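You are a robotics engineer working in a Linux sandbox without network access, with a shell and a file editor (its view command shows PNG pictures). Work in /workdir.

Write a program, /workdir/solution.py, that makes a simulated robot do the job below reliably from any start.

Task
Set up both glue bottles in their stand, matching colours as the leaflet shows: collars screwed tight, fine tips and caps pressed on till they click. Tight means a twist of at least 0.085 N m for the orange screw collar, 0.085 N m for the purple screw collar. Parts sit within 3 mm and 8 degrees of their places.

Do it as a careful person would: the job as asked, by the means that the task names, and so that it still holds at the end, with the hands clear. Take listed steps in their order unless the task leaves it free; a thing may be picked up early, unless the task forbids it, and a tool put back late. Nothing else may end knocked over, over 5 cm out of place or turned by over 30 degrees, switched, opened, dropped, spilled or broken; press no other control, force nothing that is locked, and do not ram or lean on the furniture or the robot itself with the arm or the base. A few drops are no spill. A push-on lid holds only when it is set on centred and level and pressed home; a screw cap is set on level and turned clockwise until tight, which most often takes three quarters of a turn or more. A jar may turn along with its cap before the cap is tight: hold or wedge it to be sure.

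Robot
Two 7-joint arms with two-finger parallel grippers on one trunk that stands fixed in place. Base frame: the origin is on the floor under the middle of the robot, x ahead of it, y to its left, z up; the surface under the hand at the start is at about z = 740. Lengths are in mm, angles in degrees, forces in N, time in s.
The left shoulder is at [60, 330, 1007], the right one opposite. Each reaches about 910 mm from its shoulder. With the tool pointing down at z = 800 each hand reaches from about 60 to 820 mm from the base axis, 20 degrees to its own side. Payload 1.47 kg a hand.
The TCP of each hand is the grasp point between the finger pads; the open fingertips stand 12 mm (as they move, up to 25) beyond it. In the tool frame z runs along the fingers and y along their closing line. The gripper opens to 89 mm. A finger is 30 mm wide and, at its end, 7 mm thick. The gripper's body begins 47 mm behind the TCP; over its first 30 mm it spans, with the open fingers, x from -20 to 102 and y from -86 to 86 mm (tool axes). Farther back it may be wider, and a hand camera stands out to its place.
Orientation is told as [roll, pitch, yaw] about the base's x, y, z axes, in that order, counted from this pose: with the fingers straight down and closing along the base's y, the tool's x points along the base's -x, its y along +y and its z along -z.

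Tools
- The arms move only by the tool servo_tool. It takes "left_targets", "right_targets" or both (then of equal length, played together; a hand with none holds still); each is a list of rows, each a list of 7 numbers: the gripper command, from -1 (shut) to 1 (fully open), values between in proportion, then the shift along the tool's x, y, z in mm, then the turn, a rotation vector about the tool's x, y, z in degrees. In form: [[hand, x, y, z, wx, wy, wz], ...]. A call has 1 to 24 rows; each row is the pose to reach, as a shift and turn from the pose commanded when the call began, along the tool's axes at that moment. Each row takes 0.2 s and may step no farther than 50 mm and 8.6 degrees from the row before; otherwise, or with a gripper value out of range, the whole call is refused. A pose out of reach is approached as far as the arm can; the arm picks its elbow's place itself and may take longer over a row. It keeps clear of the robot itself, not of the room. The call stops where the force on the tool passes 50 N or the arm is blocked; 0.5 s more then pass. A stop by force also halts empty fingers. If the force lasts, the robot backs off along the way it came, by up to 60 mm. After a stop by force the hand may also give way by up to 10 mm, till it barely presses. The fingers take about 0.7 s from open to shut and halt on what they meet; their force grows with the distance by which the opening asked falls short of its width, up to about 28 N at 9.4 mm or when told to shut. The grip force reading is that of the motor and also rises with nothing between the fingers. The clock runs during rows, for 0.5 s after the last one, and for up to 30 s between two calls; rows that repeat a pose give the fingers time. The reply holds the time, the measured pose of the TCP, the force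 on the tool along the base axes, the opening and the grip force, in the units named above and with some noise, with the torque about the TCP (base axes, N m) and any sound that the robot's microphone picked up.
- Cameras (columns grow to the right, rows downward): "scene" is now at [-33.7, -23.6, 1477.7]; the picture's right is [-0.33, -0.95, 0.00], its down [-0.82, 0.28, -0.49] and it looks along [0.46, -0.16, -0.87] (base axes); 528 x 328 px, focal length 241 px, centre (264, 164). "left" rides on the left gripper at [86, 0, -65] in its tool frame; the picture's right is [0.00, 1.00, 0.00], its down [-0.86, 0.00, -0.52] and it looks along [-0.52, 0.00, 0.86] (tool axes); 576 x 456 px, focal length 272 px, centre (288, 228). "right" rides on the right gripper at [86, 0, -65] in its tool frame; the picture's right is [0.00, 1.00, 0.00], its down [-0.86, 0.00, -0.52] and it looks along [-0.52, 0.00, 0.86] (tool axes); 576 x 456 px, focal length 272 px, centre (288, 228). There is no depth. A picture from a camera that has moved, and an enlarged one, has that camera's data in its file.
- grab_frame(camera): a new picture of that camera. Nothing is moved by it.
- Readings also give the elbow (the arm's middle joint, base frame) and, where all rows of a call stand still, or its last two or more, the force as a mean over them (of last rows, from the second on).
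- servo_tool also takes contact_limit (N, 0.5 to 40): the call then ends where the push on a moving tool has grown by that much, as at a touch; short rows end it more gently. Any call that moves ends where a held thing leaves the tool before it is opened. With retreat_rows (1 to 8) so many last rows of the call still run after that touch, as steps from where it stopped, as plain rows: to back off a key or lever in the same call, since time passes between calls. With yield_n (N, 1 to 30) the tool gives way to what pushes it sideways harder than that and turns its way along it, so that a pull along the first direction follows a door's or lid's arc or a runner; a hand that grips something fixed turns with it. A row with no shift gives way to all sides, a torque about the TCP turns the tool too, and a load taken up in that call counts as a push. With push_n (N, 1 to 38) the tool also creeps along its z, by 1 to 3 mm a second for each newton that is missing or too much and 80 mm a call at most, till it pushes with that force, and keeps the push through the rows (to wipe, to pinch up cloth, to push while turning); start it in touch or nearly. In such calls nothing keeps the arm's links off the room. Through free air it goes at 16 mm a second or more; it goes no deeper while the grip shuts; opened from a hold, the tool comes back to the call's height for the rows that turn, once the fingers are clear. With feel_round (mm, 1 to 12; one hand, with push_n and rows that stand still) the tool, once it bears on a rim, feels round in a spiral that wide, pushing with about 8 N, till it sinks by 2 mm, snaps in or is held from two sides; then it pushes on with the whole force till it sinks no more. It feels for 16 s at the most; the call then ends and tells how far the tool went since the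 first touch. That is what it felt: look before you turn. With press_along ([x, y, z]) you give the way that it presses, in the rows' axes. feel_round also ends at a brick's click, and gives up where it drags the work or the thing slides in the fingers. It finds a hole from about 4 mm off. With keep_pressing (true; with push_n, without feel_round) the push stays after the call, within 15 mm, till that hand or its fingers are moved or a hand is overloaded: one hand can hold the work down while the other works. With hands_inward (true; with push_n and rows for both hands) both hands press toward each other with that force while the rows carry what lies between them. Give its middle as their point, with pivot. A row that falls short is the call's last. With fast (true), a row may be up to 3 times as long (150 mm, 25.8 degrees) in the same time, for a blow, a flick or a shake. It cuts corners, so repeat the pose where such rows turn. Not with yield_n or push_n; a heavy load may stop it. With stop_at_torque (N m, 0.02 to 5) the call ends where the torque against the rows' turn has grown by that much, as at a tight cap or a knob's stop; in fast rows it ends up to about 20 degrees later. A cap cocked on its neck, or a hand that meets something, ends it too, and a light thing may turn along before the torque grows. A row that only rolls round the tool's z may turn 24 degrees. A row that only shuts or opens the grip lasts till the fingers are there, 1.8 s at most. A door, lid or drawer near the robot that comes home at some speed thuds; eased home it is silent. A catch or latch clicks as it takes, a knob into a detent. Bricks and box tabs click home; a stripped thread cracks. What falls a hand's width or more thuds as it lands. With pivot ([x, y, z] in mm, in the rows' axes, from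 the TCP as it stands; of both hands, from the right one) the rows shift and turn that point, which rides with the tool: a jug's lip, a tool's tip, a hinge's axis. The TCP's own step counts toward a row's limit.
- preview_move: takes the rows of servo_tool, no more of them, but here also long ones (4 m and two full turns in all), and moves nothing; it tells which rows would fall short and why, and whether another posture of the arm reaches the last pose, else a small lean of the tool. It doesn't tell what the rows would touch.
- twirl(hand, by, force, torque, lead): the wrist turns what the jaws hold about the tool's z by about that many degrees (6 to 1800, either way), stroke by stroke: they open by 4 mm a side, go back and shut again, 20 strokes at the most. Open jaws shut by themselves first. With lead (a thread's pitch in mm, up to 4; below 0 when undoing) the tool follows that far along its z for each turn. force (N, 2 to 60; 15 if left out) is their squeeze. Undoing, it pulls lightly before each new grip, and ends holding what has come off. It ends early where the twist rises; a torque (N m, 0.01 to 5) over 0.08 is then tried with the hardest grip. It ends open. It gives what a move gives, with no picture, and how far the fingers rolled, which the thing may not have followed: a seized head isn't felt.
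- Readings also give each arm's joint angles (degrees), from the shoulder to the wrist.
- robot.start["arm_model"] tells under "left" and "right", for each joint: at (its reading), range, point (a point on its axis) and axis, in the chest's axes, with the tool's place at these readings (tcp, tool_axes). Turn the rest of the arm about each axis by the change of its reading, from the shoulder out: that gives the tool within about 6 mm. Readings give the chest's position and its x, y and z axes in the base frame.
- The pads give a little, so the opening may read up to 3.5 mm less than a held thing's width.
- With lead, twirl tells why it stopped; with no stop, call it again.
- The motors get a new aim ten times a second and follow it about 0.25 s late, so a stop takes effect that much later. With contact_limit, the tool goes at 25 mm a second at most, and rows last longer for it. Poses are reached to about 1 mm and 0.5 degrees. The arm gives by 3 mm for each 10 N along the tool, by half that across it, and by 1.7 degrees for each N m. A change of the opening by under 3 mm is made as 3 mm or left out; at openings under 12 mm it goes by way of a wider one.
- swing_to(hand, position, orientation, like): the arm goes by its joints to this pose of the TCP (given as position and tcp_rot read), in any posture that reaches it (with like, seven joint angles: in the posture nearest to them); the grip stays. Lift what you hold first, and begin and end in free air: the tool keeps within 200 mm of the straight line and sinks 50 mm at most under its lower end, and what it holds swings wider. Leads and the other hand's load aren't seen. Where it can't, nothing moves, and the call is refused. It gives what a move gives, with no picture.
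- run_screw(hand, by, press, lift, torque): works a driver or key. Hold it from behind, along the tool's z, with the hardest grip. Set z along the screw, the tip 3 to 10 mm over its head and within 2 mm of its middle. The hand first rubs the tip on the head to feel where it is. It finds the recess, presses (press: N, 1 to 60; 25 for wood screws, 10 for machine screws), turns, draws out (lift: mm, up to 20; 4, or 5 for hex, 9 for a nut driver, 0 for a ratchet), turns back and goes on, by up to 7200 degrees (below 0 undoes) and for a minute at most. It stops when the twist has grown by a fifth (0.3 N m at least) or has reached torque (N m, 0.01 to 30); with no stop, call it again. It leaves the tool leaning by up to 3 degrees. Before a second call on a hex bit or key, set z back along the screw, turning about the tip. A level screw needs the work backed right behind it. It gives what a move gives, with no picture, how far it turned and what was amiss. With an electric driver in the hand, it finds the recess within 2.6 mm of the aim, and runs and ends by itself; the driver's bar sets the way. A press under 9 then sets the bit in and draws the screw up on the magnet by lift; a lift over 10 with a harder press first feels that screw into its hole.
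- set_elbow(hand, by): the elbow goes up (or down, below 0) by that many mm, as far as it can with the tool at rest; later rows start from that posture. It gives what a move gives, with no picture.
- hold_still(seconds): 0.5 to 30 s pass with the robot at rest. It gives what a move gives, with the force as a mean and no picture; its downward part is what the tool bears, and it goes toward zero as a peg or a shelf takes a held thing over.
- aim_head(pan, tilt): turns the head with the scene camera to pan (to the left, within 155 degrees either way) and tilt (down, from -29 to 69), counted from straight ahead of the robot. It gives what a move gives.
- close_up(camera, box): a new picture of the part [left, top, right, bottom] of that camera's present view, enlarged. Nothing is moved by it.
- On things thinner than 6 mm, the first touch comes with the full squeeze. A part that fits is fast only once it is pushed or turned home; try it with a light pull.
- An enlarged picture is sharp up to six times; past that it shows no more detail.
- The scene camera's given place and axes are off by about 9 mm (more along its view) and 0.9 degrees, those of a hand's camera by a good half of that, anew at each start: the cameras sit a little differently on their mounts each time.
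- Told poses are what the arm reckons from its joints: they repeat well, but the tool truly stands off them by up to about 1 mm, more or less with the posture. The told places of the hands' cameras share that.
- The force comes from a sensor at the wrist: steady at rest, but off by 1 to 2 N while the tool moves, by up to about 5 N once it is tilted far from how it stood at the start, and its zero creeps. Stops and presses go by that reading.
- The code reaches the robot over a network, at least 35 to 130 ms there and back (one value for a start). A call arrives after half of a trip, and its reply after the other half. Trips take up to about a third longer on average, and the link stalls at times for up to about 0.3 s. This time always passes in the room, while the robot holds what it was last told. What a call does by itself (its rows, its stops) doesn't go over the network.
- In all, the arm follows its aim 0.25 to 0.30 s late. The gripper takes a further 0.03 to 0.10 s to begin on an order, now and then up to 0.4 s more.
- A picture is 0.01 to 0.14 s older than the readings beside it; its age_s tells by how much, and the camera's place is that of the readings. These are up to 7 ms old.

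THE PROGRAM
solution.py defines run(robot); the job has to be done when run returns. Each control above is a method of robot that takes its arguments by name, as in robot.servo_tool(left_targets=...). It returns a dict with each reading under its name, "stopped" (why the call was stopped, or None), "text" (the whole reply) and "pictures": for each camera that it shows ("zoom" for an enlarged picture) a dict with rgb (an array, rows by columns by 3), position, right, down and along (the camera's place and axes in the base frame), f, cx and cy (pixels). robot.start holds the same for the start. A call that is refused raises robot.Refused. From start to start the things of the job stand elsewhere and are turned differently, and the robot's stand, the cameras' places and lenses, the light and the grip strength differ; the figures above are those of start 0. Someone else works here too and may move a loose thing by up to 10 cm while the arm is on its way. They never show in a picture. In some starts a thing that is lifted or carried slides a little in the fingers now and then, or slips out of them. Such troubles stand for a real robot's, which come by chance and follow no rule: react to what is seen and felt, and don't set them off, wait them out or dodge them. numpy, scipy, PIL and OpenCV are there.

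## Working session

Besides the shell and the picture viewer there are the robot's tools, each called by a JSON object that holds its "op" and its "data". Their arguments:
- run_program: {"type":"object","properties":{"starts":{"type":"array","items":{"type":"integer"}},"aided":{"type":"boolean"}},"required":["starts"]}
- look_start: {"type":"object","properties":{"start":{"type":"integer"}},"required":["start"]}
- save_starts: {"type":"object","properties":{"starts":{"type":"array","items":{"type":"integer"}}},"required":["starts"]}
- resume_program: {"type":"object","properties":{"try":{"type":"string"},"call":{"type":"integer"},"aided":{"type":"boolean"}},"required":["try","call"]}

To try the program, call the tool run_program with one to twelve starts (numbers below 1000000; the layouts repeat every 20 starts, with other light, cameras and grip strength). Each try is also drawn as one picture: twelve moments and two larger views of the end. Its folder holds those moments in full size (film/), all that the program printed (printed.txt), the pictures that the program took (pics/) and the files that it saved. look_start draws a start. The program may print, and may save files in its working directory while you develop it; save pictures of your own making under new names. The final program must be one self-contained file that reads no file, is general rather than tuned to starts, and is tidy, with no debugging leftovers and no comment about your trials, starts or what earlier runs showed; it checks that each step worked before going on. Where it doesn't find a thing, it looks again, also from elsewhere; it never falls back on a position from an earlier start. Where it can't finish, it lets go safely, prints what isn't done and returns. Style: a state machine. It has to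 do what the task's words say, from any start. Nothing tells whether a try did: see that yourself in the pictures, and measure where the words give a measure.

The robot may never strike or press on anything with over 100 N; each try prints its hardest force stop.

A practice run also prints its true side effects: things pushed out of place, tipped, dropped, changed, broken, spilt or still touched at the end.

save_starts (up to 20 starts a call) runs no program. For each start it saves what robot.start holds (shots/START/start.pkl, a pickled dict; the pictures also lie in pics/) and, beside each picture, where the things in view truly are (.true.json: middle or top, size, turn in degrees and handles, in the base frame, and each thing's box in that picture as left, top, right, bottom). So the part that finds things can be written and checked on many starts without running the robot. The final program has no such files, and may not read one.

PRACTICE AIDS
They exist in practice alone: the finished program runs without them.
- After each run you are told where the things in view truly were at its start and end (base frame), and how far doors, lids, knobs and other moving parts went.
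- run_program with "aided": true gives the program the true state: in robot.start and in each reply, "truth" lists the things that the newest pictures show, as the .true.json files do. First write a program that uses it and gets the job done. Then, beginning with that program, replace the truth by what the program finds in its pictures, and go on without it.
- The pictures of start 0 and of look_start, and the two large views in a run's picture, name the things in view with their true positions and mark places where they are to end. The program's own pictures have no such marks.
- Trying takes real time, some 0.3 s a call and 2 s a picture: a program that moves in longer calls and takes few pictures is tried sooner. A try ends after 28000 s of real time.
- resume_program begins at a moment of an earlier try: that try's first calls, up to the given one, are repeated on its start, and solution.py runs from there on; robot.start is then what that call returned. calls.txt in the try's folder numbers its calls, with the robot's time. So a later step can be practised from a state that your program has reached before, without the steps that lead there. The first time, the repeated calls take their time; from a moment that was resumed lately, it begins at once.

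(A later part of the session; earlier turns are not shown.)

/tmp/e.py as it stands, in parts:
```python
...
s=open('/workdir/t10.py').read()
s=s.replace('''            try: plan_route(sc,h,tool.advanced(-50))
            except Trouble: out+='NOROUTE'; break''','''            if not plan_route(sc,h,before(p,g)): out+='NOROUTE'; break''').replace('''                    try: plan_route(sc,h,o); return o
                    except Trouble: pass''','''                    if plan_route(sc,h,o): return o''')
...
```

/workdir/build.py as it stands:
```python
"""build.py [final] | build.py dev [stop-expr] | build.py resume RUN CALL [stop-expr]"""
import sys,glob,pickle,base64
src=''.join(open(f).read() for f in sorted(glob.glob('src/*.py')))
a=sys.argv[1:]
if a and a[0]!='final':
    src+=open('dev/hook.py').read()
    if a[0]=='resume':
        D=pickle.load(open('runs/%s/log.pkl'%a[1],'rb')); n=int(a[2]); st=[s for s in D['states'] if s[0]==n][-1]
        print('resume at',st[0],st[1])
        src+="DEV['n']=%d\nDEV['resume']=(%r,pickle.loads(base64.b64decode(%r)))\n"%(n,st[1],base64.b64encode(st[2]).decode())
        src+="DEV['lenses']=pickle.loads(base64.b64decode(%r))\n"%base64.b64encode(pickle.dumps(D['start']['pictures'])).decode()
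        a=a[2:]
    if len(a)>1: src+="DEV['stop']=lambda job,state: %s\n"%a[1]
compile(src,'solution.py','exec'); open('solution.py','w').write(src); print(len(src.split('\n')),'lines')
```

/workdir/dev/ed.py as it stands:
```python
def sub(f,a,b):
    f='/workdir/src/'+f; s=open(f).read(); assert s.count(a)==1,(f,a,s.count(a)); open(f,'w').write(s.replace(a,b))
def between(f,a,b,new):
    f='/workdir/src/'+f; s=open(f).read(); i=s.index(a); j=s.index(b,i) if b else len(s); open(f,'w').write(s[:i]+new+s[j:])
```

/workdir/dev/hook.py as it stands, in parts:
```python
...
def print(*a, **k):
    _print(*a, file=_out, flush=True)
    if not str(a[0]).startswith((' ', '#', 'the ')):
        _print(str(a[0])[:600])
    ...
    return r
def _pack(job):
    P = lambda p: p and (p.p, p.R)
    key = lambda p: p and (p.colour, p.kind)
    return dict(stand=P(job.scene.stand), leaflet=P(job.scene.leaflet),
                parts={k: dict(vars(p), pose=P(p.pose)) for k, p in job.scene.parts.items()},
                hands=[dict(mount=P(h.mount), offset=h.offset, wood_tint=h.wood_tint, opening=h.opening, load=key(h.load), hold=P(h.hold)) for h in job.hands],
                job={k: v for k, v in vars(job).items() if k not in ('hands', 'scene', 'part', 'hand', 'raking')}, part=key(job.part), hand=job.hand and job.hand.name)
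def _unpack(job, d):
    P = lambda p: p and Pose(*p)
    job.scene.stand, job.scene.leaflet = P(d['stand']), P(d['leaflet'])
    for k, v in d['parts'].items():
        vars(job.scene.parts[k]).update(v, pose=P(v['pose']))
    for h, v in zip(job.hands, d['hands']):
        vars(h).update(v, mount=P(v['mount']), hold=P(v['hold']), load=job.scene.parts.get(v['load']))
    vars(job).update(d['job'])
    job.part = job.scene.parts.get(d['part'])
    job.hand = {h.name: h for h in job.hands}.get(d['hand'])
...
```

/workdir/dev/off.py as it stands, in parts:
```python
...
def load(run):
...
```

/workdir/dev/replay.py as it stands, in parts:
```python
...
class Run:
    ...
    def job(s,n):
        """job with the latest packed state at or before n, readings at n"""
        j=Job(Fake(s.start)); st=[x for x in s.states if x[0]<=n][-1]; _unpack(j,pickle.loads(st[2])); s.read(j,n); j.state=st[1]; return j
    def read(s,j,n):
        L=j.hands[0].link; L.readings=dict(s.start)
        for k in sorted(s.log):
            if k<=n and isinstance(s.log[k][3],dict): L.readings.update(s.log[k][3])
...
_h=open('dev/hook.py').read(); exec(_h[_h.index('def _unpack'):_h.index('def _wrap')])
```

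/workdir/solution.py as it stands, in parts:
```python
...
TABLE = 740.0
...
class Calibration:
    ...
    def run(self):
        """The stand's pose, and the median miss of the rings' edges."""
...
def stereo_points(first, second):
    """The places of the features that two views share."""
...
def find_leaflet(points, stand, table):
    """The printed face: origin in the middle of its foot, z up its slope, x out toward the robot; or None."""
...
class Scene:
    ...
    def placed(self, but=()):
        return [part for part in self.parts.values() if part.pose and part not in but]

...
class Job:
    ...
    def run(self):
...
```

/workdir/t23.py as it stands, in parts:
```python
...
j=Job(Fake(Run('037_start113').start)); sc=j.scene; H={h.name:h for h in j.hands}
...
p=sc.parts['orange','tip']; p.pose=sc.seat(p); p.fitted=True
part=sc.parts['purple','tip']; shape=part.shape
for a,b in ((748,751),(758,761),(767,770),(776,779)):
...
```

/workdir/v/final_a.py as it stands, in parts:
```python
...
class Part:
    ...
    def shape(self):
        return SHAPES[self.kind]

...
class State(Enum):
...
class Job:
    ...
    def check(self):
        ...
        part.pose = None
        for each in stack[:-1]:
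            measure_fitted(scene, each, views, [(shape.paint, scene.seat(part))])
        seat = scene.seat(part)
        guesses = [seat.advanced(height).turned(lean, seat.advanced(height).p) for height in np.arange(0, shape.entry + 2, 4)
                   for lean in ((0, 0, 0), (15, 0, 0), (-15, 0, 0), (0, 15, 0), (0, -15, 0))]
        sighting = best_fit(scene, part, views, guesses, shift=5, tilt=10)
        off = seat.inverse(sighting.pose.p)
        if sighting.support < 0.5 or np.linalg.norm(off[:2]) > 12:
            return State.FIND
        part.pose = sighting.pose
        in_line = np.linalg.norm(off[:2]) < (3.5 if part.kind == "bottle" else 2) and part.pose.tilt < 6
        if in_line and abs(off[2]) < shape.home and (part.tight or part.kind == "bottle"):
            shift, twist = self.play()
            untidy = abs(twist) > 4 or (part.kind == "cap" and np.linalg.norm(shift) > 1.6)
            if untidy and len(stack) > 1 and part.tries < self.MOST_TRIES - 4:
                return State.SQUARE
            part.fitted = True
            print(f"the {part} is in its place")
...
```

```bash
cd /workdir && python - <<'E'
import sys; sys.path.insert(0,'dev')
from ed import *
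sub('h_job.py','''        if sighting.support < 0.5 or np.linalg.norm(off[:2]) > 12:
            return State.FIND
''','''        sunk = off[2] < -2 * shape.home     # such a fit has taken the part below for this one
        if sighting.support < 0.5 or sunk or np.linalg.norm(off[:2]) > 12:
            return State.FIND
''')
E
python build.py final && cp solution.py v/final_b.py && diff v/final_a.py solution.py
```

```text
1870 lines
1804c1804,1805
<         if sighting.support < 0.5 or np.linalg.norm(off[:2]) > 12:
---
>         sunk = off[2] < -2 * shape.home     # such a fit has taken the part below for this one
>         if sighting.support < 0.5 or sunk or np.linalg.norm(off[:2]) > 12:
```

{"op": "run_program", "data": {"starts": [1013]}}

```text
start 1013: the program ran to its end; ended at 1201 s after 893 calls; force stops 0; side effects: none; picture: runs/043_start1013/film.png
truly, at the start (base frame, mm): orange label glue bottle middle [505.0, -230.0, 787.0], turned -38.0 degrees; purple label glue bottle middle [561.0, -83.0, 778.0], turned -61.0 degrees; orange screw collar middle [399.0, 369.0, 752.0], turned 177.0 degrees; orange tall cap middle [316.0, -96.0, 756.0], turned 104.0 degrees; purple screw collar middle [341.0, -319.0, 752.0], turned -151.0 degrees; purple fine tip middle [400.0, -170.0, 756.0], turned 108.0 degrees; purple tall cap middle [318.0, 288.0, 756.0], turned 26.0 degrees; glue bottle stand middle [430.0, 30.0, 763.0], turned -90.0 degrees; glue parts board middle [395.0, 30.0, 749.0], turned -90.0 degrees; glue bottle leaflet middle [708.0, 41.0, 873.0], turned -93.0 degrees; foam sticker f middle [540.0, -473.0, 754.0], turned -90.0 degrees
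truly, at the end (base frame, mm): orange label glue bottle middle [429.0, 70.0, 793.0], turned -90.0 degrees; purple label glue bottle middle [430.0, -10.0, 793.0], turned -88.0 degrees; orange screw collar middle [429.0, 70.0, 832.0], turned 175.0 degrees; orange fine tip middle [429.0, 70.0, 854.0], turned -18.0 degrees; orange tall cap middle [429.0, 70.0, 862.0], turned -14.0 degrees; purple screw collar middle [430.0, -10.0, 832.0], turned -147.0 degrees; purple fine tip middle [430.0, -10.0, 854.0], turned -19.0 degrees; purple tall cap middle [430.0, -10.0, 862.0], turned 16.0 degrees; red foam heart middle [537.0, -539.0, 754.0], turned -90.0 degrees; foam sticker o middle [540.0, -605.0, 754.0], turned -90.0 degrees; foam sticker f middle [540.0, -473.0, 754.0], turned -90.0 degrees; foam sticker c middle [618.0, -539.0, 754.0], turned -90.0 degrees; foam sticker n middle [618.0, -605.0, 754.0], turned -90.0 degrees; foam sticker p middle [618.0, -473.0, 754.0], turned -90.0 degrees
the orange bottle is in its place
the purple bottle is in its place
PICK: the orange collar is not where it was
the orange collar is in its place
the purple collar is in its place
the orange tip is in its place
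the purple tip is in its place
the orange cap is in its place
the purple cap is in its place
the orange cap is in its place
both glue bottles are set up
```

```bash
cd /workdir && cmp solution.py v/final_b.py && cat > t24.py <<'E'
exec(open('t23.py').read().split("part=sc.parts['purple','tip']")[0])
import base64,subprocess
byname=dict(zip(files,views))
sc.leaflet=find_leaflet(np.concatenate([stereo_points(byname[a],byname[b]) for a,b in (('074_left','077_left'),('104_right','106_right'))]),sc.stand,TABLE); print('leaflet',sc.leaflet.p)
for p in sc.placed(): p.tight=True
j.part=sc.parts['purple','tip']; j.part.tries=2; j.hand=H['left']; j.surveys=1
for h in j.hands: h.opening=45
exec(_h[_h.index('def _pack'):_h.index('def _unpack')])
lens={n:dict(json.load(open(D+'000_%s.json'%n)),rgb=np.zeros((456,576,0))) for n in('left','right')}
subprocess.run(['python','build.py','dev',"state is State.CHOOSE and job.scene.parts['purple','tip'].fitted"])
b=lambda x:base64.b64encode(pickle.dumps(x)).decode()
open('solution.py','a').write("DEV['n']=685\nDEV['resume']=('RECOVER',pickle.loads(base64.b64decode(%r)))\nDEV['lenses']=pickle.loads(base64.b64decode(%r))\n"%(b(_pack(j)),b(lens)))
E
python t24.py
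```

```text
1988 lines
calibrated [430.74  30.41 777.89] 0.18126154524876575
leaflet [607.41  56.31 740.  ]
```

{"op": "resume_program", "data": {"try": "042_start1013", "call": 685}}

```text
start 1013: the program ran to its end; ended at 1187 s after 138 calls; force stops 0; side effects: none; picture: runs/044_start1013/film.png
truly, at the start (base frame, mm): orange label glue bottle middle [505.0, -230.0, 787.0], turned -38.0 degrees; purple label glue bottle middle [561.0, -83.0, 778.0], turned -61.0 degrees; orange screw collar middle [399.0, 369.0, 752.0], turned 177.0 degrees; orange tall cap middle [316.0, -96.0, 756.0], turned 104.0 degrees; purple screw collar middle [341.0, -319.0, 752.0], turned -151.0 degrees; purple fine tip middle [400.0, -170.0, 756.0], turned 108.0 degrees; purple tall cap middle [318.0, 288.0, 756.0], turned 26.0 degrees; glue bottle stand middle [430.0, 30.0, 763.0], turned -90.0 degrees; glue parts board middle [395.0, 30.0, 749.0], turned -90.0 degrees; glue bottle leaflet middle [708.0, 41.0, 873.0], turned -93.0 degrees; foam sticker f middle [540.0, -473.0, 754.0], turned -90.0 degrees
truly, at the end (base frame, mm): orange label glue bottle middle [431.0, 69.0, 793.0], turned -89.0 degrees; purple label glue bottle middle [429.0, -10.0, 793.0], turned -89.0 degrees; orange screw collar middle [431.0, 69.0, 832.0], turned 177.0 degrees; orange fine tip middle [430.0, 69.0, 855.0], turned 18.0 degrees; orange tall cap middle [314.0, -96.0, 756.0], turned -160.0 degrees; purple screw collar middle [429.0, -10.0, 832.0], turned -144.0 degrees; purple fine tip middle [429.0, -10.0, 855.0], turned 165.0 degrees; purple tall cap middle [319.0, 287.0, 756.0], turned -60.0 degrees; red foam heart middle [537.0, -539.0, 754.0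], turned -90.0 degrees; foam sticker o middle [540.0, -605.0, 754.0], turned -90.0 degrees; foam sticker f middle [540.0, -473.0, 754.0], turned -90.0 degrees; foam sticker c middle [618.0, -539.0, 754.0], turned -90.0 degrees; foam sticker n middle [618.0, -605.0, 754.0], turned -90.0 degrees; foam sticker p middle [618.0, -473.0, 754.0], turned -90.0 degrees
not done: orange cap, purple cap
```

```bash
cd /workdir && python build.py final && cmp solution.py v/final_b.py && echo "final build restored" && grep -v "^      #.* [lr] p\[" runs/044_start1013/dev.txt | cut -c1-150 | head -40
```

```text
1870 lines
final build restored
#685 t999 cpu1 RECOVER purple tip left
#685 t999 cpu1 CHECK purple tip left
    #694 measure_fitted purple bottle sup 0.81 miss 0.13 c[429.  -10.2 794.2] tilt 0.1 hd 91
    #694 measure_fitted purple collar sup 0.92 miss 0.15 c[429.  -10.3 832.4] tilt 0.0 hd 89
    #694 check purple tip sup 0.61 miss 0.31 c[428.5 -10.5 841.7] tilt 1.1 hd 90
#694 t1012 cpu1 FIND purple tip left
    #736 recog orange cap sup 0.96 miss 0.12 c[314.1 -96.9 756.7] tilt 88.0 hd 109
    #736 recog purple tip sup 0.97 miss 0.15 c[312.4 -30.9 754.2] tilt 104.0 hd -76
    #743 recog purple cap sup 0.96 miss 0.15 c[319.4 285.9 756.6] tilt 88.4 hd 29
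    #750 recog purple tip sup 0.97 miss 0.13 c[312.7 -30.9 754.1] tilt 102.1 hd -76
#750 t1098 cpu4 PICK purple tip left
    #757 reach_for purple tip sup 0.97 miss 0.09 c[312.4 -30.8 754.6] tilt 102.1 hd -76
    #763 shut right gap 12.7 for 13.5
#764 t1118 cpu5 HAND_OVER purple tip right
    #772 measure_hold purple tip sup 0.88 miss 0.16 c[306.   13.8 885.8] tilt 44.5 hd 90
    #777 shut left gap 8.8 for 9.2
#779 t1136 cpu5 ALIGN purple tip left
    #790 measure_hold purple tip sup 0.95 miss 0.09 c[429.  -10.3 878.4] tilt 0.3 hd -95
    #790 measure_fitted purple collar sup 0.89 miss 0.14 c[429.2 -10.9 832.3] tilt 0.0 hd 90
    #793 measure_hold purple tip sup 0.96 miss 0.10 c[429.2 -10.9 868.3] tilt 0.4 hd -95
    #793 measure_fitted purple collar sup 0.85 miss 0.14 c[429.  -11.  832.3] tilt 0.0 hd 90
#794 t1153 cpu5 PRESS purple tip left
      #804 None ['heard: snap']
    #810 press -> (True, np.float64(0.4761122252568839))
#812 t1171 cpu5 CHECK purple tip left
    #820 measure_fitted purple bottle sup 0.85 miss 0.12 c[429.2  -9.9 794.1] tilt 0.1 hd 91
    #820 measure_fitted purple collar sup 0.91 miss 0.13 c[429.2 -10.  832.2] tilt 0.0 hd 89
    #820 check purple tip sup 0.99 miss 0.11 c[429.1  -9.9 854.9] tilt 0.3 hd 91
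the purple tip is in its place
#820 t1182 cpu5 FINISH purple tip left
not done: orange cap, purple cap
```

{"op": "run_program", "data": {"starts": [1020,1021,1022,1023,1024,1025,1026,1027,1028,1029]}}

```text
start 1020: the program ran to its end; ended at 1474 s after 992 calls; force stops 0; side effects: none; picture: runs/045_start1020/film.png
truly, at the start (base frame, mm): orange label glue bottle middle [465.0, -248.0, 787.0], turned -125.0 degrees; purple label glue bottle middle [565.0, -231.0, 778.0], turned -159.0 degrees; orange screw collar middle [292.0, -2.0, 761.0], turned -7.0 degrees; orange fine tip middle [418.0, 109.0, 756.0], turned 68.0 degrees; orange tall cap middle [393.0, -405.0, 747.0], turned 104.0 degrees; purple screw collar middle [325.0, -400.0, 752.0], turned -55.0 degrees; purple tall cap middle [253.0, 172.0, 752.0], turned 112.0 degrees; glue bottle stand middle [430.0, -70.0, 763.0], turned -90.0 degrees; foam sticker f middle [540.0, -573.0, 754.0], turned -90.0 degrees; glue parts board middle [395.0, -70.0, 749.0], turned -90.0 degrees; red foam heart middle [537.0, -639.0, 754.0], turned -90.0 degrees; glue bottle leaflet middle [712.0, -109.0, 873.0], turned -92.0 degrees; foam sticker p middle [618.0, -573.0, 754.0], turned -90.0 degrees; foam sticker c middle [618.0, -639.0, 754.0], turned -90.0 degrees; foam sticker o middle [540.0, -705.0, 754.0], turned -90.0 degrees; foam sticker r middle [696.0, -573.0, 754.0], turned -90.0 degrees
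truly, at the end (base frame, mm): orange label glue bottle middle [430.0, -29.0, 793.0], turned 91.0 degrees; purple label glue bottle middle [430.0, -109.0, 793.0], turned 88.0 degrees; orange screw collar middle [430.0, -29.0, 832.0], turned -60.0 degrees; orange fine tip middle [430.0, -29.0, 854.0], turned -12.0 degrees; orange tall cap middle [430.0, -29.0, 862.0], turned 0.0 degrees; purple screw collar middle [430.0, -109.0, 832.0], turned -37.0 degrees; purple fine tip middle [430.0, -109.0, 854.0], turned -22.0 degrees; purple tall cap middle [430.0, -109.0, 862.0], turned 143.0 degrees; foam sticker f middle [540.0, -573.0, 754.0], turned -90.0 degrees; red foam heart middle [537.0, -639.0, 754.0], turned -90.0 degrees; foam sticker o middle [540.0, -705.0, 754.0], turned -90.0 degrees; foam sticker p middle [618.0, -573.0, 754.0], turned -90.0 degrees; foam sticker c middle [618.0, -639.0, 754.0], turned -90.0 degrees; foam sticker n middle [618.0, -705.0, 754.0], turned -90.0 degrees
the orange bottle is in its place
ALIGN: the purple bottle slipped out
the purple bottle is in its place
the orange collar is in its place
the purple collar is in its place
the orange tip is in its place
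the purple tip is in its place
the orange cap is in its place
the purple cap is in its place
the orange cap is in its place
both glue bottles are set up

start 1021: the program ran to its end; ended at 1305 s after 922 calls; force stops 0; side effects: none; picture: runs/045_start1021/film.png
truly, at the start (base frame, mm): orange label glue bottle middle [541.0, -243.0, 787.0], turned -106.0 degrees; purple label glue bottle middle [533.0, 176.0, 787.0], turned -34.0 degrees; orange screw collar middle [443.0, 68.0, 761.0], turned 45.0 degrees; orange fine tip middle [319.0, -116.0, 756.0], turned -131.0 degrees; orange tall cap middle [491.0, -300.0, 756.0], turned -167.0 degrees; purple screw collar middle [349.0, -386.0, 752.0], turned -125.0 degrees; purple fine tip middle [368.0, -348.0, 756.0], turned 10.0 degrees; purple tall cap middle [455.0, 165.0, 756.0], turned 117.0 degrees; glue bottle stand middle [480.0, -70.0, 763.0], turned -90.0 degrees; glue parts board middle [445.0, -70.0, 749.0], turned -90.0 degrees; glue bottle leaflet middle [749.0, -147.0, 873.0], turned -93.0 degrees; foam sticker f middle [590.0, -573.0, 754.0], turned -90.0 degrees; red foam heart middle [587.0, -639.0, 754.0], turned -90.0 degrees
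truly, at the end (base frame, mm): orange label glue bottle middle [481.0, -30.0, 793.0], turned -89.0 degrees; purple label glue bottle middle [480.0, -110.0, 793.0], turned 91.0 degrees; orange screw collar middle [481.0, -30.0, 832.0], turned 84.0 degrees; orange fine tip middle [481.0, -30.0, 854.0], turned 20.0 degrees; orange tall cap middle [481.0, -30.0, 862.0], turned -13.0 degrees; purple screw collar middle [480.0, -110.0, 832.0], turned -56.0 degrees; purple fine tip middle [480.0, -110.0, 854.0], turned 165.0 degrees; purple tall cap middle [480.0, -110.0, 862.0], turned -15.0 degrees; foam sticker f middle [590.0, -573.0, 754.0], turned -90.0 degrees; red foam heart middle [587.0, -639.0, 754.0], turned -90.0 degrees; foam sticker o middle [590.0, -705.0, 754.0], turned -90.0 degrees
ALIGN: the orange bottle slipped out
the orange bottle is in its place
the purple bottle is in its place
the orange collar is in its place
the purple collar is in its place
the orange tip is in its place
the purple tip is in its place
the orange cap is in its place
the purple cap is in its place
the orange cap is in its place
both glue bottles are set up

start 1022: the program ran to its end; ended at 1179 s after 823 calls; force stops 0; side effects: none; picture: runs/045_start1022/film.png
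truly, at the start (base frame, mm): orange label glue bottle middle [493.0, -208.0, 787.0], turned -176.0 degrees; purple label glue bottle middle [500.0, 273.0, 787.0], turned 51.0 degrees; orange screw collar middle [322.0, -49.0, 761.0], turned -166.0 degrees; orange fine tip middle [321.0, 331.0, 756.0], turned -164.0 degrees; orange tall cap middle [361.0, -237.0, 747.0], turned -106.0 degrees; purple screw collar middle [420.0, -97.0, 761.0], turned -144.0 degrees; purple fine tip middle [288.0, 45.0, 756.0], turned 137.0 degrees; purple tall cap middle [271.0, 327.0, 756.0], turned -90.0 degrees; glue bottle stand middle [430.0, 80.0, 763.0], turned -90.0 degrees; glue parts board middle [395.0, 80.0, 749.0], turned -90.0 degrees; foam sticker f middle [540.0, -423.0, 754.0], turned -90.0 degrees; glue bottle leaflet middle [687.0, -38.0, 873.0], turned -101.0 degrees; foam sticker p middle [618.0, -423.0, 754.0], turned -90.0 degrees; red foam heart middle [537.0, -489.0, 754.0], turned -90.0 degrees
truly, at the end (base frame, mm): orange label glue bottle middle [430.0, 122.0, 793.0], turned 91.0 degrees; purple label glue bottle middle [430.0, 40.0, 793.0], turned 90.0 degrees; orange screw collar middle [430.0, 122.0, 832.0], turned -105.0 degrees; orange fine tip middle [430.0, 122.0, 854.0], turned -17.0 degrees; orange tall cap middle [430.0, 122.0, 862.0], turned 180.0 degrees; purple screw collar middle [430.0, 40.0, 832.0], turned 177.0 degrees; purple fine tip middle [430.0, 40.0, 854.0], turned 18.0 degrees; purple tall cap middle [430.0, 40.0, 862.0], turned -16.0 degrees; foam sticker o middle [540.0, -555.0, 754.0], turned -90.0 degrees; red foam heart middle [537.0, -489.0, 754.0], turned -90.0 degrees; foam sticker f middle [540.0, -423.0, 754.0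], turned -90.0 degrees; foam sticker n middle [618.0, -555.0, 754.0], turned -90.0 degrees; foam sticker c middle [618.0, -489.0, 754.0], turned -90.0 degrees; foam sticker p middle [618.0, -423.0, 754.0], turned -90.0 degrees
the orange bottle is in its place
the purple bottle is in its place
the orange collar is in its place
the purple collar is in its place
the orange tip is in its place
the purple tip is in its place
the orange cap is in its place
the purple cap is in its place
the orange cap is in its place
both glue bottles are set up

start 1023: the program ran to its end; ended at 1251 s after 902 calls; force stops 0; side effects: none; picture: runs/045_start1023/film.png
truly, at the start (base frame, mm): orange label glue bottle middle [592.0, -84.0, 778.0], turned -103.0 degrees; purple label glue bottle middle [563.0, 252.0, 787.0], turned 65.0 degrees; orange screw collar middle [416.0, 336.0, 752.0], turned 57.0 degrees; orange fine tip middle [472.0, 245.0, 756.0], turned -103.0 degrees; orange tall cap middle [446.0, -143.0, 756.0], turned -78.0 degrees; purple screw collar middle [406.0, -218.0, 761.0], turned 69.0 degrees; purple fine tip middle [342.0, -112.0, 756.0], turned 16.0 degrees; purple tall cap middle [373.0, 168.0, 756.0], turned -96.0 degrees; glue bottle stand middle [480.0, -20.0, 763.0], turned -90.0 degrees; glue parts board middle [445.0, -20.0, 749.0], turned -90.0 degrees
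truly, at the end (base frame, mm): orange label glue bottle middle [479.0, 21.0, 793.0], turned 90.0 degrees; purple label glue bottle middle [479.0, -61.0, 793.0], turned 90.0 degrees; orange screw collar middle [479.0, 21.0, 832.0], turned 53.0 degrees; orange fine tip middle [479.0, 21.0, 854.0], turned -17.0 degrees; orange tall cap middle [479.0, 21.0, 862.0], turned -13.0 degrees; purple screw collar middle [479.0, -61.0, 832.0], turned 47.0 degrees; purple fine tip middle [479.0, -61.0, 854.0], turned 19.0 degrees; purple tall cap middle [479.0, -61.0, 862.0], turned 138.0 degrees; red foam heart middle [587.0, -589.0, 754.0], turned -90.0 degrees; foam sticker f middle [590.0, -523.0, 754.0], turned -90.0 degrees; foam sticker o middle [590.0, -655.0, 754.0], turned -90.0 degrees
the orange bottle is in its place
the purple bottle is in its place
the orange collar is in its place
the purple collar is in its place
the orange tip is in its place
the purple tip is in its place
the orange cap is in its place
PICK: the purple cap is not where it was
the purple cap is in its place
the orange cap is in its place
both glue bottles are set up

start 1024: the program ran to its end; ended at 1514 s after 1011 calls; force stops 0; side effects: none; picture: runs/045_start1024/film.png
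truly, at the start (base frame, mm): orange label glue bottle middle [614.0, -222.0, 762.0], turned -102.0 degrees; purple label glue bottle middle [550.0, -65.0, 787.0], turned -126.0 degrees; orange screw collar middle [322.0, 6.0, 761.0], turned -142.0 degrees; orange fine tip middle [481.0, 245.0, 756.0], turned -61.0 degrees; orange tall cap middle [465.0, -143.0, 756.0], turned 20.0 degrees; purple screw collar middle [294.0, -52.0, 752.0], turned -41.0 degrees; purple fine tip middle [345.0, -225.0, 756.0], turned -5.0 degrees; purple tall cap middle [424.0, 153.0, 756.0], turned 33.0 degrees; glue bottle stand middle [480.0, -20.0, 763.0], turned -90.0 degrees; glue parts board middle [445.0, -20.0, 749.0], turned -90.0 degrees; foam sticker f middle [590.0, -523.0, 754.0], turned -90.0 degrees
truly, at the end (base frame, mm): orange label glue bottle middle [481.0, 20.0, 793.0], turned -88.0 degrees; purple label glue bottle middle [480.0, -60.0, 793.0], turned 91.0 degrees; orange screw collar middle [481.0, 20.0, 832.0], turned -87.0 degrees; orange fine tip middle [481.0, 20.0, 854.0], turned -15.0 degrees; orange tall cap middle [481.0, 20.0, 862.0], turned 102.0 degrees; purple screw collar middle [480.0, -60.0, 832.0], turned -35.0 degrees; purple fine tip middle [480.0, -60.0, 854.0], turned -16.0 degrees; purple tall cap middle [480.0, -60.0, 862.0], turned -164.0 degrees; red foam heart middle [587.0, -589.0, 754.0], turned -90.0 degrees; foam sticker f middle [590.0, -523.0, 754.0], turned -90.0 degrees; foam sticker o middle [590.0, -655.0, 754.0], turned -90.0 degrees
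the orange bottle is in its place
the purple bottle is in its place
the orange collar is in its place
the purple collar is in its place
the orange tip is in its place
the purple tip is in its place
RAKE: the orange cap is not where it was
the orange cap is in its place
ALIGN: the purple cap slipped out
the purple cap is in its place
the orange cap is in its place
both glue bottles are set up

start 1025: the program ran to its end; ended at 1335 s after 959 calls; force stops 0; side effects: none; picture: runs/045_start1025/film.png
truly, at the start (base frame, mm): orange label glue bottle middle [674.0, 76.0, 752.0], turned 103.0 degrees; purple label glue bottle middle [664.0, 196.0, 752.0], turned 88.0 degrees; orange screw collar middle [369.0, 295.0, 761.0], turned 117.0 degrees; orange fine tip middle [548.0, 260.0, 756.0], turned -18.0 degrees; orange tall cap middle [402.0, -64.0, 756.0], turned -89.0 degrees; purple screw collar middle [393.0, 226.0, 761.0], turned -26.0 degrees; purple fine tip middle [500.0, 278.0, 756.0], turned -58.0 degrees; purple tall cap middle [345.0, 191.0, 747.0], turned 168.0 degrees; glue bottle stand middle [530.0, 130.0, 763.0], turned -90.0 degrees; glue parts board middle [495.0, 130.0, 749.0], turned -90.0 degrees; glue bottle leaflet middle [805.0, 210.0, 873.0], turned -86.0 degrees
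truly, at the end (base frame, mm): orange label glue bottle middle [531.0, 170.0, 793.0], turned -89.0 degrees; purple label glue bottle middle [529.0, 90.0, 793.0], turned -89.0 degrees; orange screw collar middle [531.0, 170.0, 832.0], turned 127.0 degrees; orange fine tip middle [531.0, 170.0, 854.0], turned -164.0 degrees; orange tall cap middle [531.0, 170.0, 862.0], turned 14.0 degrees; purple screw collar middle [529.0, 90.0, 832.0], turned -4.0 degrees; purple fine tip middle [529.0, 90.0, 854.0], turned 20.0 degrees; purple tall cap middle [529.0, 90.0, 862.0], turned 167.0 degrees; foam sticker o middle [640.0, -505.0, 754.0], turned -90.0 degrees
the orange bottle is in its place
the purple bottle is in its place
the orange collar is in its place
the purple collar is in its place
the orange tip is in its place
the purple tip is in its place
the orange cap is in its place
the purple cap is in its place
the orange cap is in its place
both glue bottles are set up

start 1026: the program ran to its end; ended at 1437 s after 998 calls; force stops 0; side effects: none; picture: runs/045_start1026/film.png
truly, at the start (base frame, mm): orange label glue bottle middle [641.0, -72.0, 778.0], turned -98.0 degrees; purple label glue bottle middle [568.0, 409.0, 787.0], turned 75.0 degrees; orange screw collar middle [399.0, 304.0, 761.0], turned -143.0 degrees; orange fine tip middle [395.0, 377.0, 756.0], turned -48.0 degrees; orange tall cap middle [407.0, -97.0, 756.0], turned 34.0 degrees; purple screw collar middle [448.0, -222.0, 752.0], turned 64.0 degrees; purple fine tip middle [376.0, -106.0, 756.0], turned -61.0 degrees; purple tall cap middle [386.0, 176.0, 756.0], turned 41.0 degrees; glue bottle stand middle [530.0, 130.0, 763.0], turned -90.0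 degrees; glue parts board middle [495.0, 130.0, 749.0], turned -90.0 degrees
truly, at the end (base frame, mm): orange label glue bottle middle [529.0, 170.0, 793.0], turned 91.0 degrees; purple label glue bottle middle [529.0, 91.0, 793.0], turned 91.0 degrees; orange screw collar middle [529.0, 170.0, 832.0], turned -130.0 degrees; orange fine tip middle [529.0, 170.0, 854.0], turned -15.0 degrees; orange tall cap middle [529.0, 170.0, 862.0], turned -102.0 degrees; purple screw collar middle [529.0, 91.0, 832.0], turned 51.0 degrees; purple fine tip middle [529.0, 91.0, 854.0], turned 107.0 degrees; purple tall cap middle [529.0, 91.0, 862.0], turned 17.0 degrees; foam sticker o middle [640.0, -505.0, 754.0], turned -90.0 degrees
the orange bottle is in its place
the purple bottle is in its place
the orange collar is in its place
the purple collar is in its place
the orange tip is in its place
ALIGN: the purple tip does not come into line
the purple tip is in its place
PICK: the orange cap is not where it was
the orange cap is in its place
the purple cap is in its place
the orange cap is in its place
both glue bottles are set up

start 1027: the program ran to its end; ended at 1422 s after 1001 calls; force stops 0; side effects: none; picture: runs/045_start1027/film.png
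truly, at the start (base frame, mm): orange label glue bottle middle [497.0, -62.0, 787.0], turned 85.0 degrees; purple label glue bottle middle [513.0, 360.0, 787.0], turned 2.0 degrees; orange screw collar middle [290.0, 110.0, 761.0], turned 39.0 degrees; orange tall cap middle [315.0, -186.0, 747.0], turned -133.0 degrees; purple screw collar middle [292.0, -129.0, 761.0], turned -46.0 degrees; purple fine tip middle [299.0, -15.0, 756.0], turned -78.0 degrees; purple tall cap middle [343.0, 348.0, 756.0], turned -25.0 degrees; glue bottle stand middle [430.0, 130.0, 763.0], turned -90.0 degrees; glue parts board middle [395.0, 130.0, 749.0], turned -90.0 degrees; glue bottle leaflet middle [703.0, 230.0, 873.0], turned -89.0 degrees; foam sticker f middle [540.0, -373.0, 754.0], turned -90.0 degrees; foam sticker p middle [618.0, -373.0, 754.0], turned -90.0 degrees; red foam heart middle [537.0, -439.0, 754.0], turned -90.0 degrees; foam sticker c middle [618.0, -439.0, 754.0], turned -90.0 degrees
truly, at the end (base frame, mm): orange label glue bottle middle [430.0, 170.0, 793.0], turned -89.0 degrees; purple label glue bottle middle [430.0, 90.0, 793.0], turned 92.0 degrees; orange screw collar middle [430.0, 170.0, 832.0], turned 94.0 degrees; orange fine tip middle [430.0, 170.0, 854.0], turned 45.0 degrees; orange tall cap middle [430.0, 170.0, 862.0], turned -105.0 degrees; purple screw collar middle [430.0, 90.0, 832.0], turned -82.0 degrees; purple fine tip middle [430.0, 90.0, 854.0], turned -15.0 degrees; purple tall cap middle [430.0, 90.0, 862.0], turned 12.0 degrees; foam sticker o middle [540.0, -505.0, 754.0], turned -90.0 degrees; red foam heart middle [537.0, -439.0, 754.0], turned -90.0 degrees; foam sticker f middle [540.0, -373.0, 754.0],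 turned -90.0 degrees; foam sticker n middle [618.0, -505.0, 754.0], turned -90.0 degrees; foam sticker c middle [618.0, -439.0, 754.0], turned -90.0 degrees
the orange bottle is in its place
the purple bottle is in its place
the orange collar is in its place
the purple collar is in its place
the orange tip is in its place
the purple tip is in its place
the orange cap is in its place
the purple cap is in its place
the orange cap is in its place
both glue bottles are set up

start 1028: the program ran to its end; ended at 1251 s after 892 calls; force stops 0; side effects: none; picture: runs/045_start1028/film.png
truly, at the start (base frame, mm): orange label glue bottle middle [521.0, -84.0, 787.0], turned -59.0 degrees; purple label glue bottle middle [562.0, 255.0, 778.0], turned -89.0 degrees; orange screw collar middle [229.0, 5.0, 752.0], turned 74.0 degrees; orange fine tip middle [328.0, 304.0, 756.0], turned 26.0 degrees; orange tall cap middle [355.0, -111.0, 756.0], turned -75.0 degrees; purple screw collar middle [294.0, 12.0, 761.0], turned 119.0 degrees; purple fine tip middle [320.0, -177.0, 756.0], turned 16.0 degrees; purple tall cap middle [266.0, 232.0, 756.0], turned 57.0 degrees; glue bottle stand middle [430.0, 80.0, 763.0], turned -90.0 degrees; glue parts board middle [395.0, 80.0, 749.0], turned -90.0 degrees; glue bottle leaflet middle [689.0, -12.0, 873.0], turned -99.0 degrees; foam sticker f middle [540.0, -423.0, 754.0], turned -90.0 degrees; foam sticker p middle [618.0, -423.0, 754.0], turned -90.0 degrees; red foam heart middle [537.0, -489.0, 754.0], turned -90.0 degrees
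truly, at the end (base frame, mm): orange label glue bottle middle [430.0, 120.0, 793.0], turned -90.0 degrees; purple label glue bottle middle [430.0, 39.0, 793.0], turned 93.0 degrees; orange screw collar middle [430.0, 120.0, 832.0], turned 143.0 degrees; orange fine tip middle [430.0, 120.0, 854.0], turned 20.0 degrees; orange tall cap middle [430.0, 120.0, 862.0], turned -18.0 degrees; purple screw collar middle [430.0, 39.0, 832.0], turned -178.0 degrees; purple fine tip middle [430.0, 39.0, 854.0], turned -21.0 degrees; purple tall cap middle [430.0, 39.0, 862.0], turned 165.0 degrees; foam sticker o middle [540.0, -555.0, 754.0], turned -90.0 degrees; red foam heart middle [537.0, -489.0, 754.0], turned -90.0 degrees; foam sticker f middle [540.0, -423.0, 754.0], turned -90.0 degrees; foam sticker n middle [618.0, -555.0, 754.0], turned -90.0 degrees; foam sticker c middle [618.0, -489.0, 754.0], turned -90.0 degrees; foam sticker p middle [618.0, -423.0, 754.0], turned -90.0 degrees
the orange bottle is in its place
the purple bottle is in its place
PICK: the orange collar is not where it was
the orange collar is in its place
the purple collar is in its place
the orange tip is in its place
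the purple tip is in its place
the orange cap is in its place
the purple cap is in its place
the orange cap is in its place
both glue bottles are set up

start 1029: the program ran to its end; ended at 1522 s after 1071 calls; force stops 0; side effects: none; picture: runs/045_start1029/film.png
truly, at the start (base frame, mm): orange label glue bottle middle [601.0, -169.0, 787.0], turned -123.0 degrees; purple label glue bottle middle [670.0, -91.0, 787.0], turned 11.0 degrees; orange screw collar middle [462.0, 296.0, 761.0], turned -36.0 degrees; orange fine tip middle [583.0, 315.0, 756.0], turned -38.0 degrees; orange tall cap middle [554.0, -240.0, 756.0], turned -15.0 degrees; purple screw collar middle [511.0, -250.0, 761.0], turned 60.0 degrees; purple fine tip middle [425.0, -67.0, 756.0], turned -52.0 degrees; purple tall cap middle [477.0, 232.0, 756.0], turned -91.0 degrees; glue bottle stand middle [580.0, 30.0, 763.0], turned -90.0 degrees; glue parts board middle [545.0, 30.0, 749.0], turned -90.0 degrees
truly, at the end (base frame, mm): orange label glue bottle middle [581.0, 70.0, 793.0], turned -90.0 degrees; purple label glue bottle middle [581.0, -9.0, 793.0], turned -88.0 degrees; orange screw collar middle [581.0, 70.0, 832.0], turned -32.0 degrees; orange fine tip middle [581.0, 70.0, 854.0], turned -164.0 degrees; orange tall cap middle [581.0, 70.0, 862.0], turned -11.0 degrees; purple screw collar middle [581.0, -9.0, 832.0], turned 56.0 degrees; purple fine tip middle [581.0, -9.0, 854.0], turned -23.0 degrees; purple tall cap middle [581.0, -9.0, 862.0], turned 86.0 degrees
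STAND_IN: the orange bottle does not go into its socket
the orange bottle is in its place
the purple bottle is in its place
the orange collar is in its place
the purple collar is in its place
HAND_OVER: the orange tip slipped out
the orange tip is in its place
the purple tip is in its place
the orange cap is in its place
HAND_OVER: the purple cap slipped out
the purple cap is in its place
the orange cap is in its place
both glue bottles are set up
```

```bash
cd /workdir && cmp solution.py v/final_b.py && cmp solution.py runs/045_start1020/solution.py && echo "solution.py is the validated build"
```

```text
solution.py is the validated build
```

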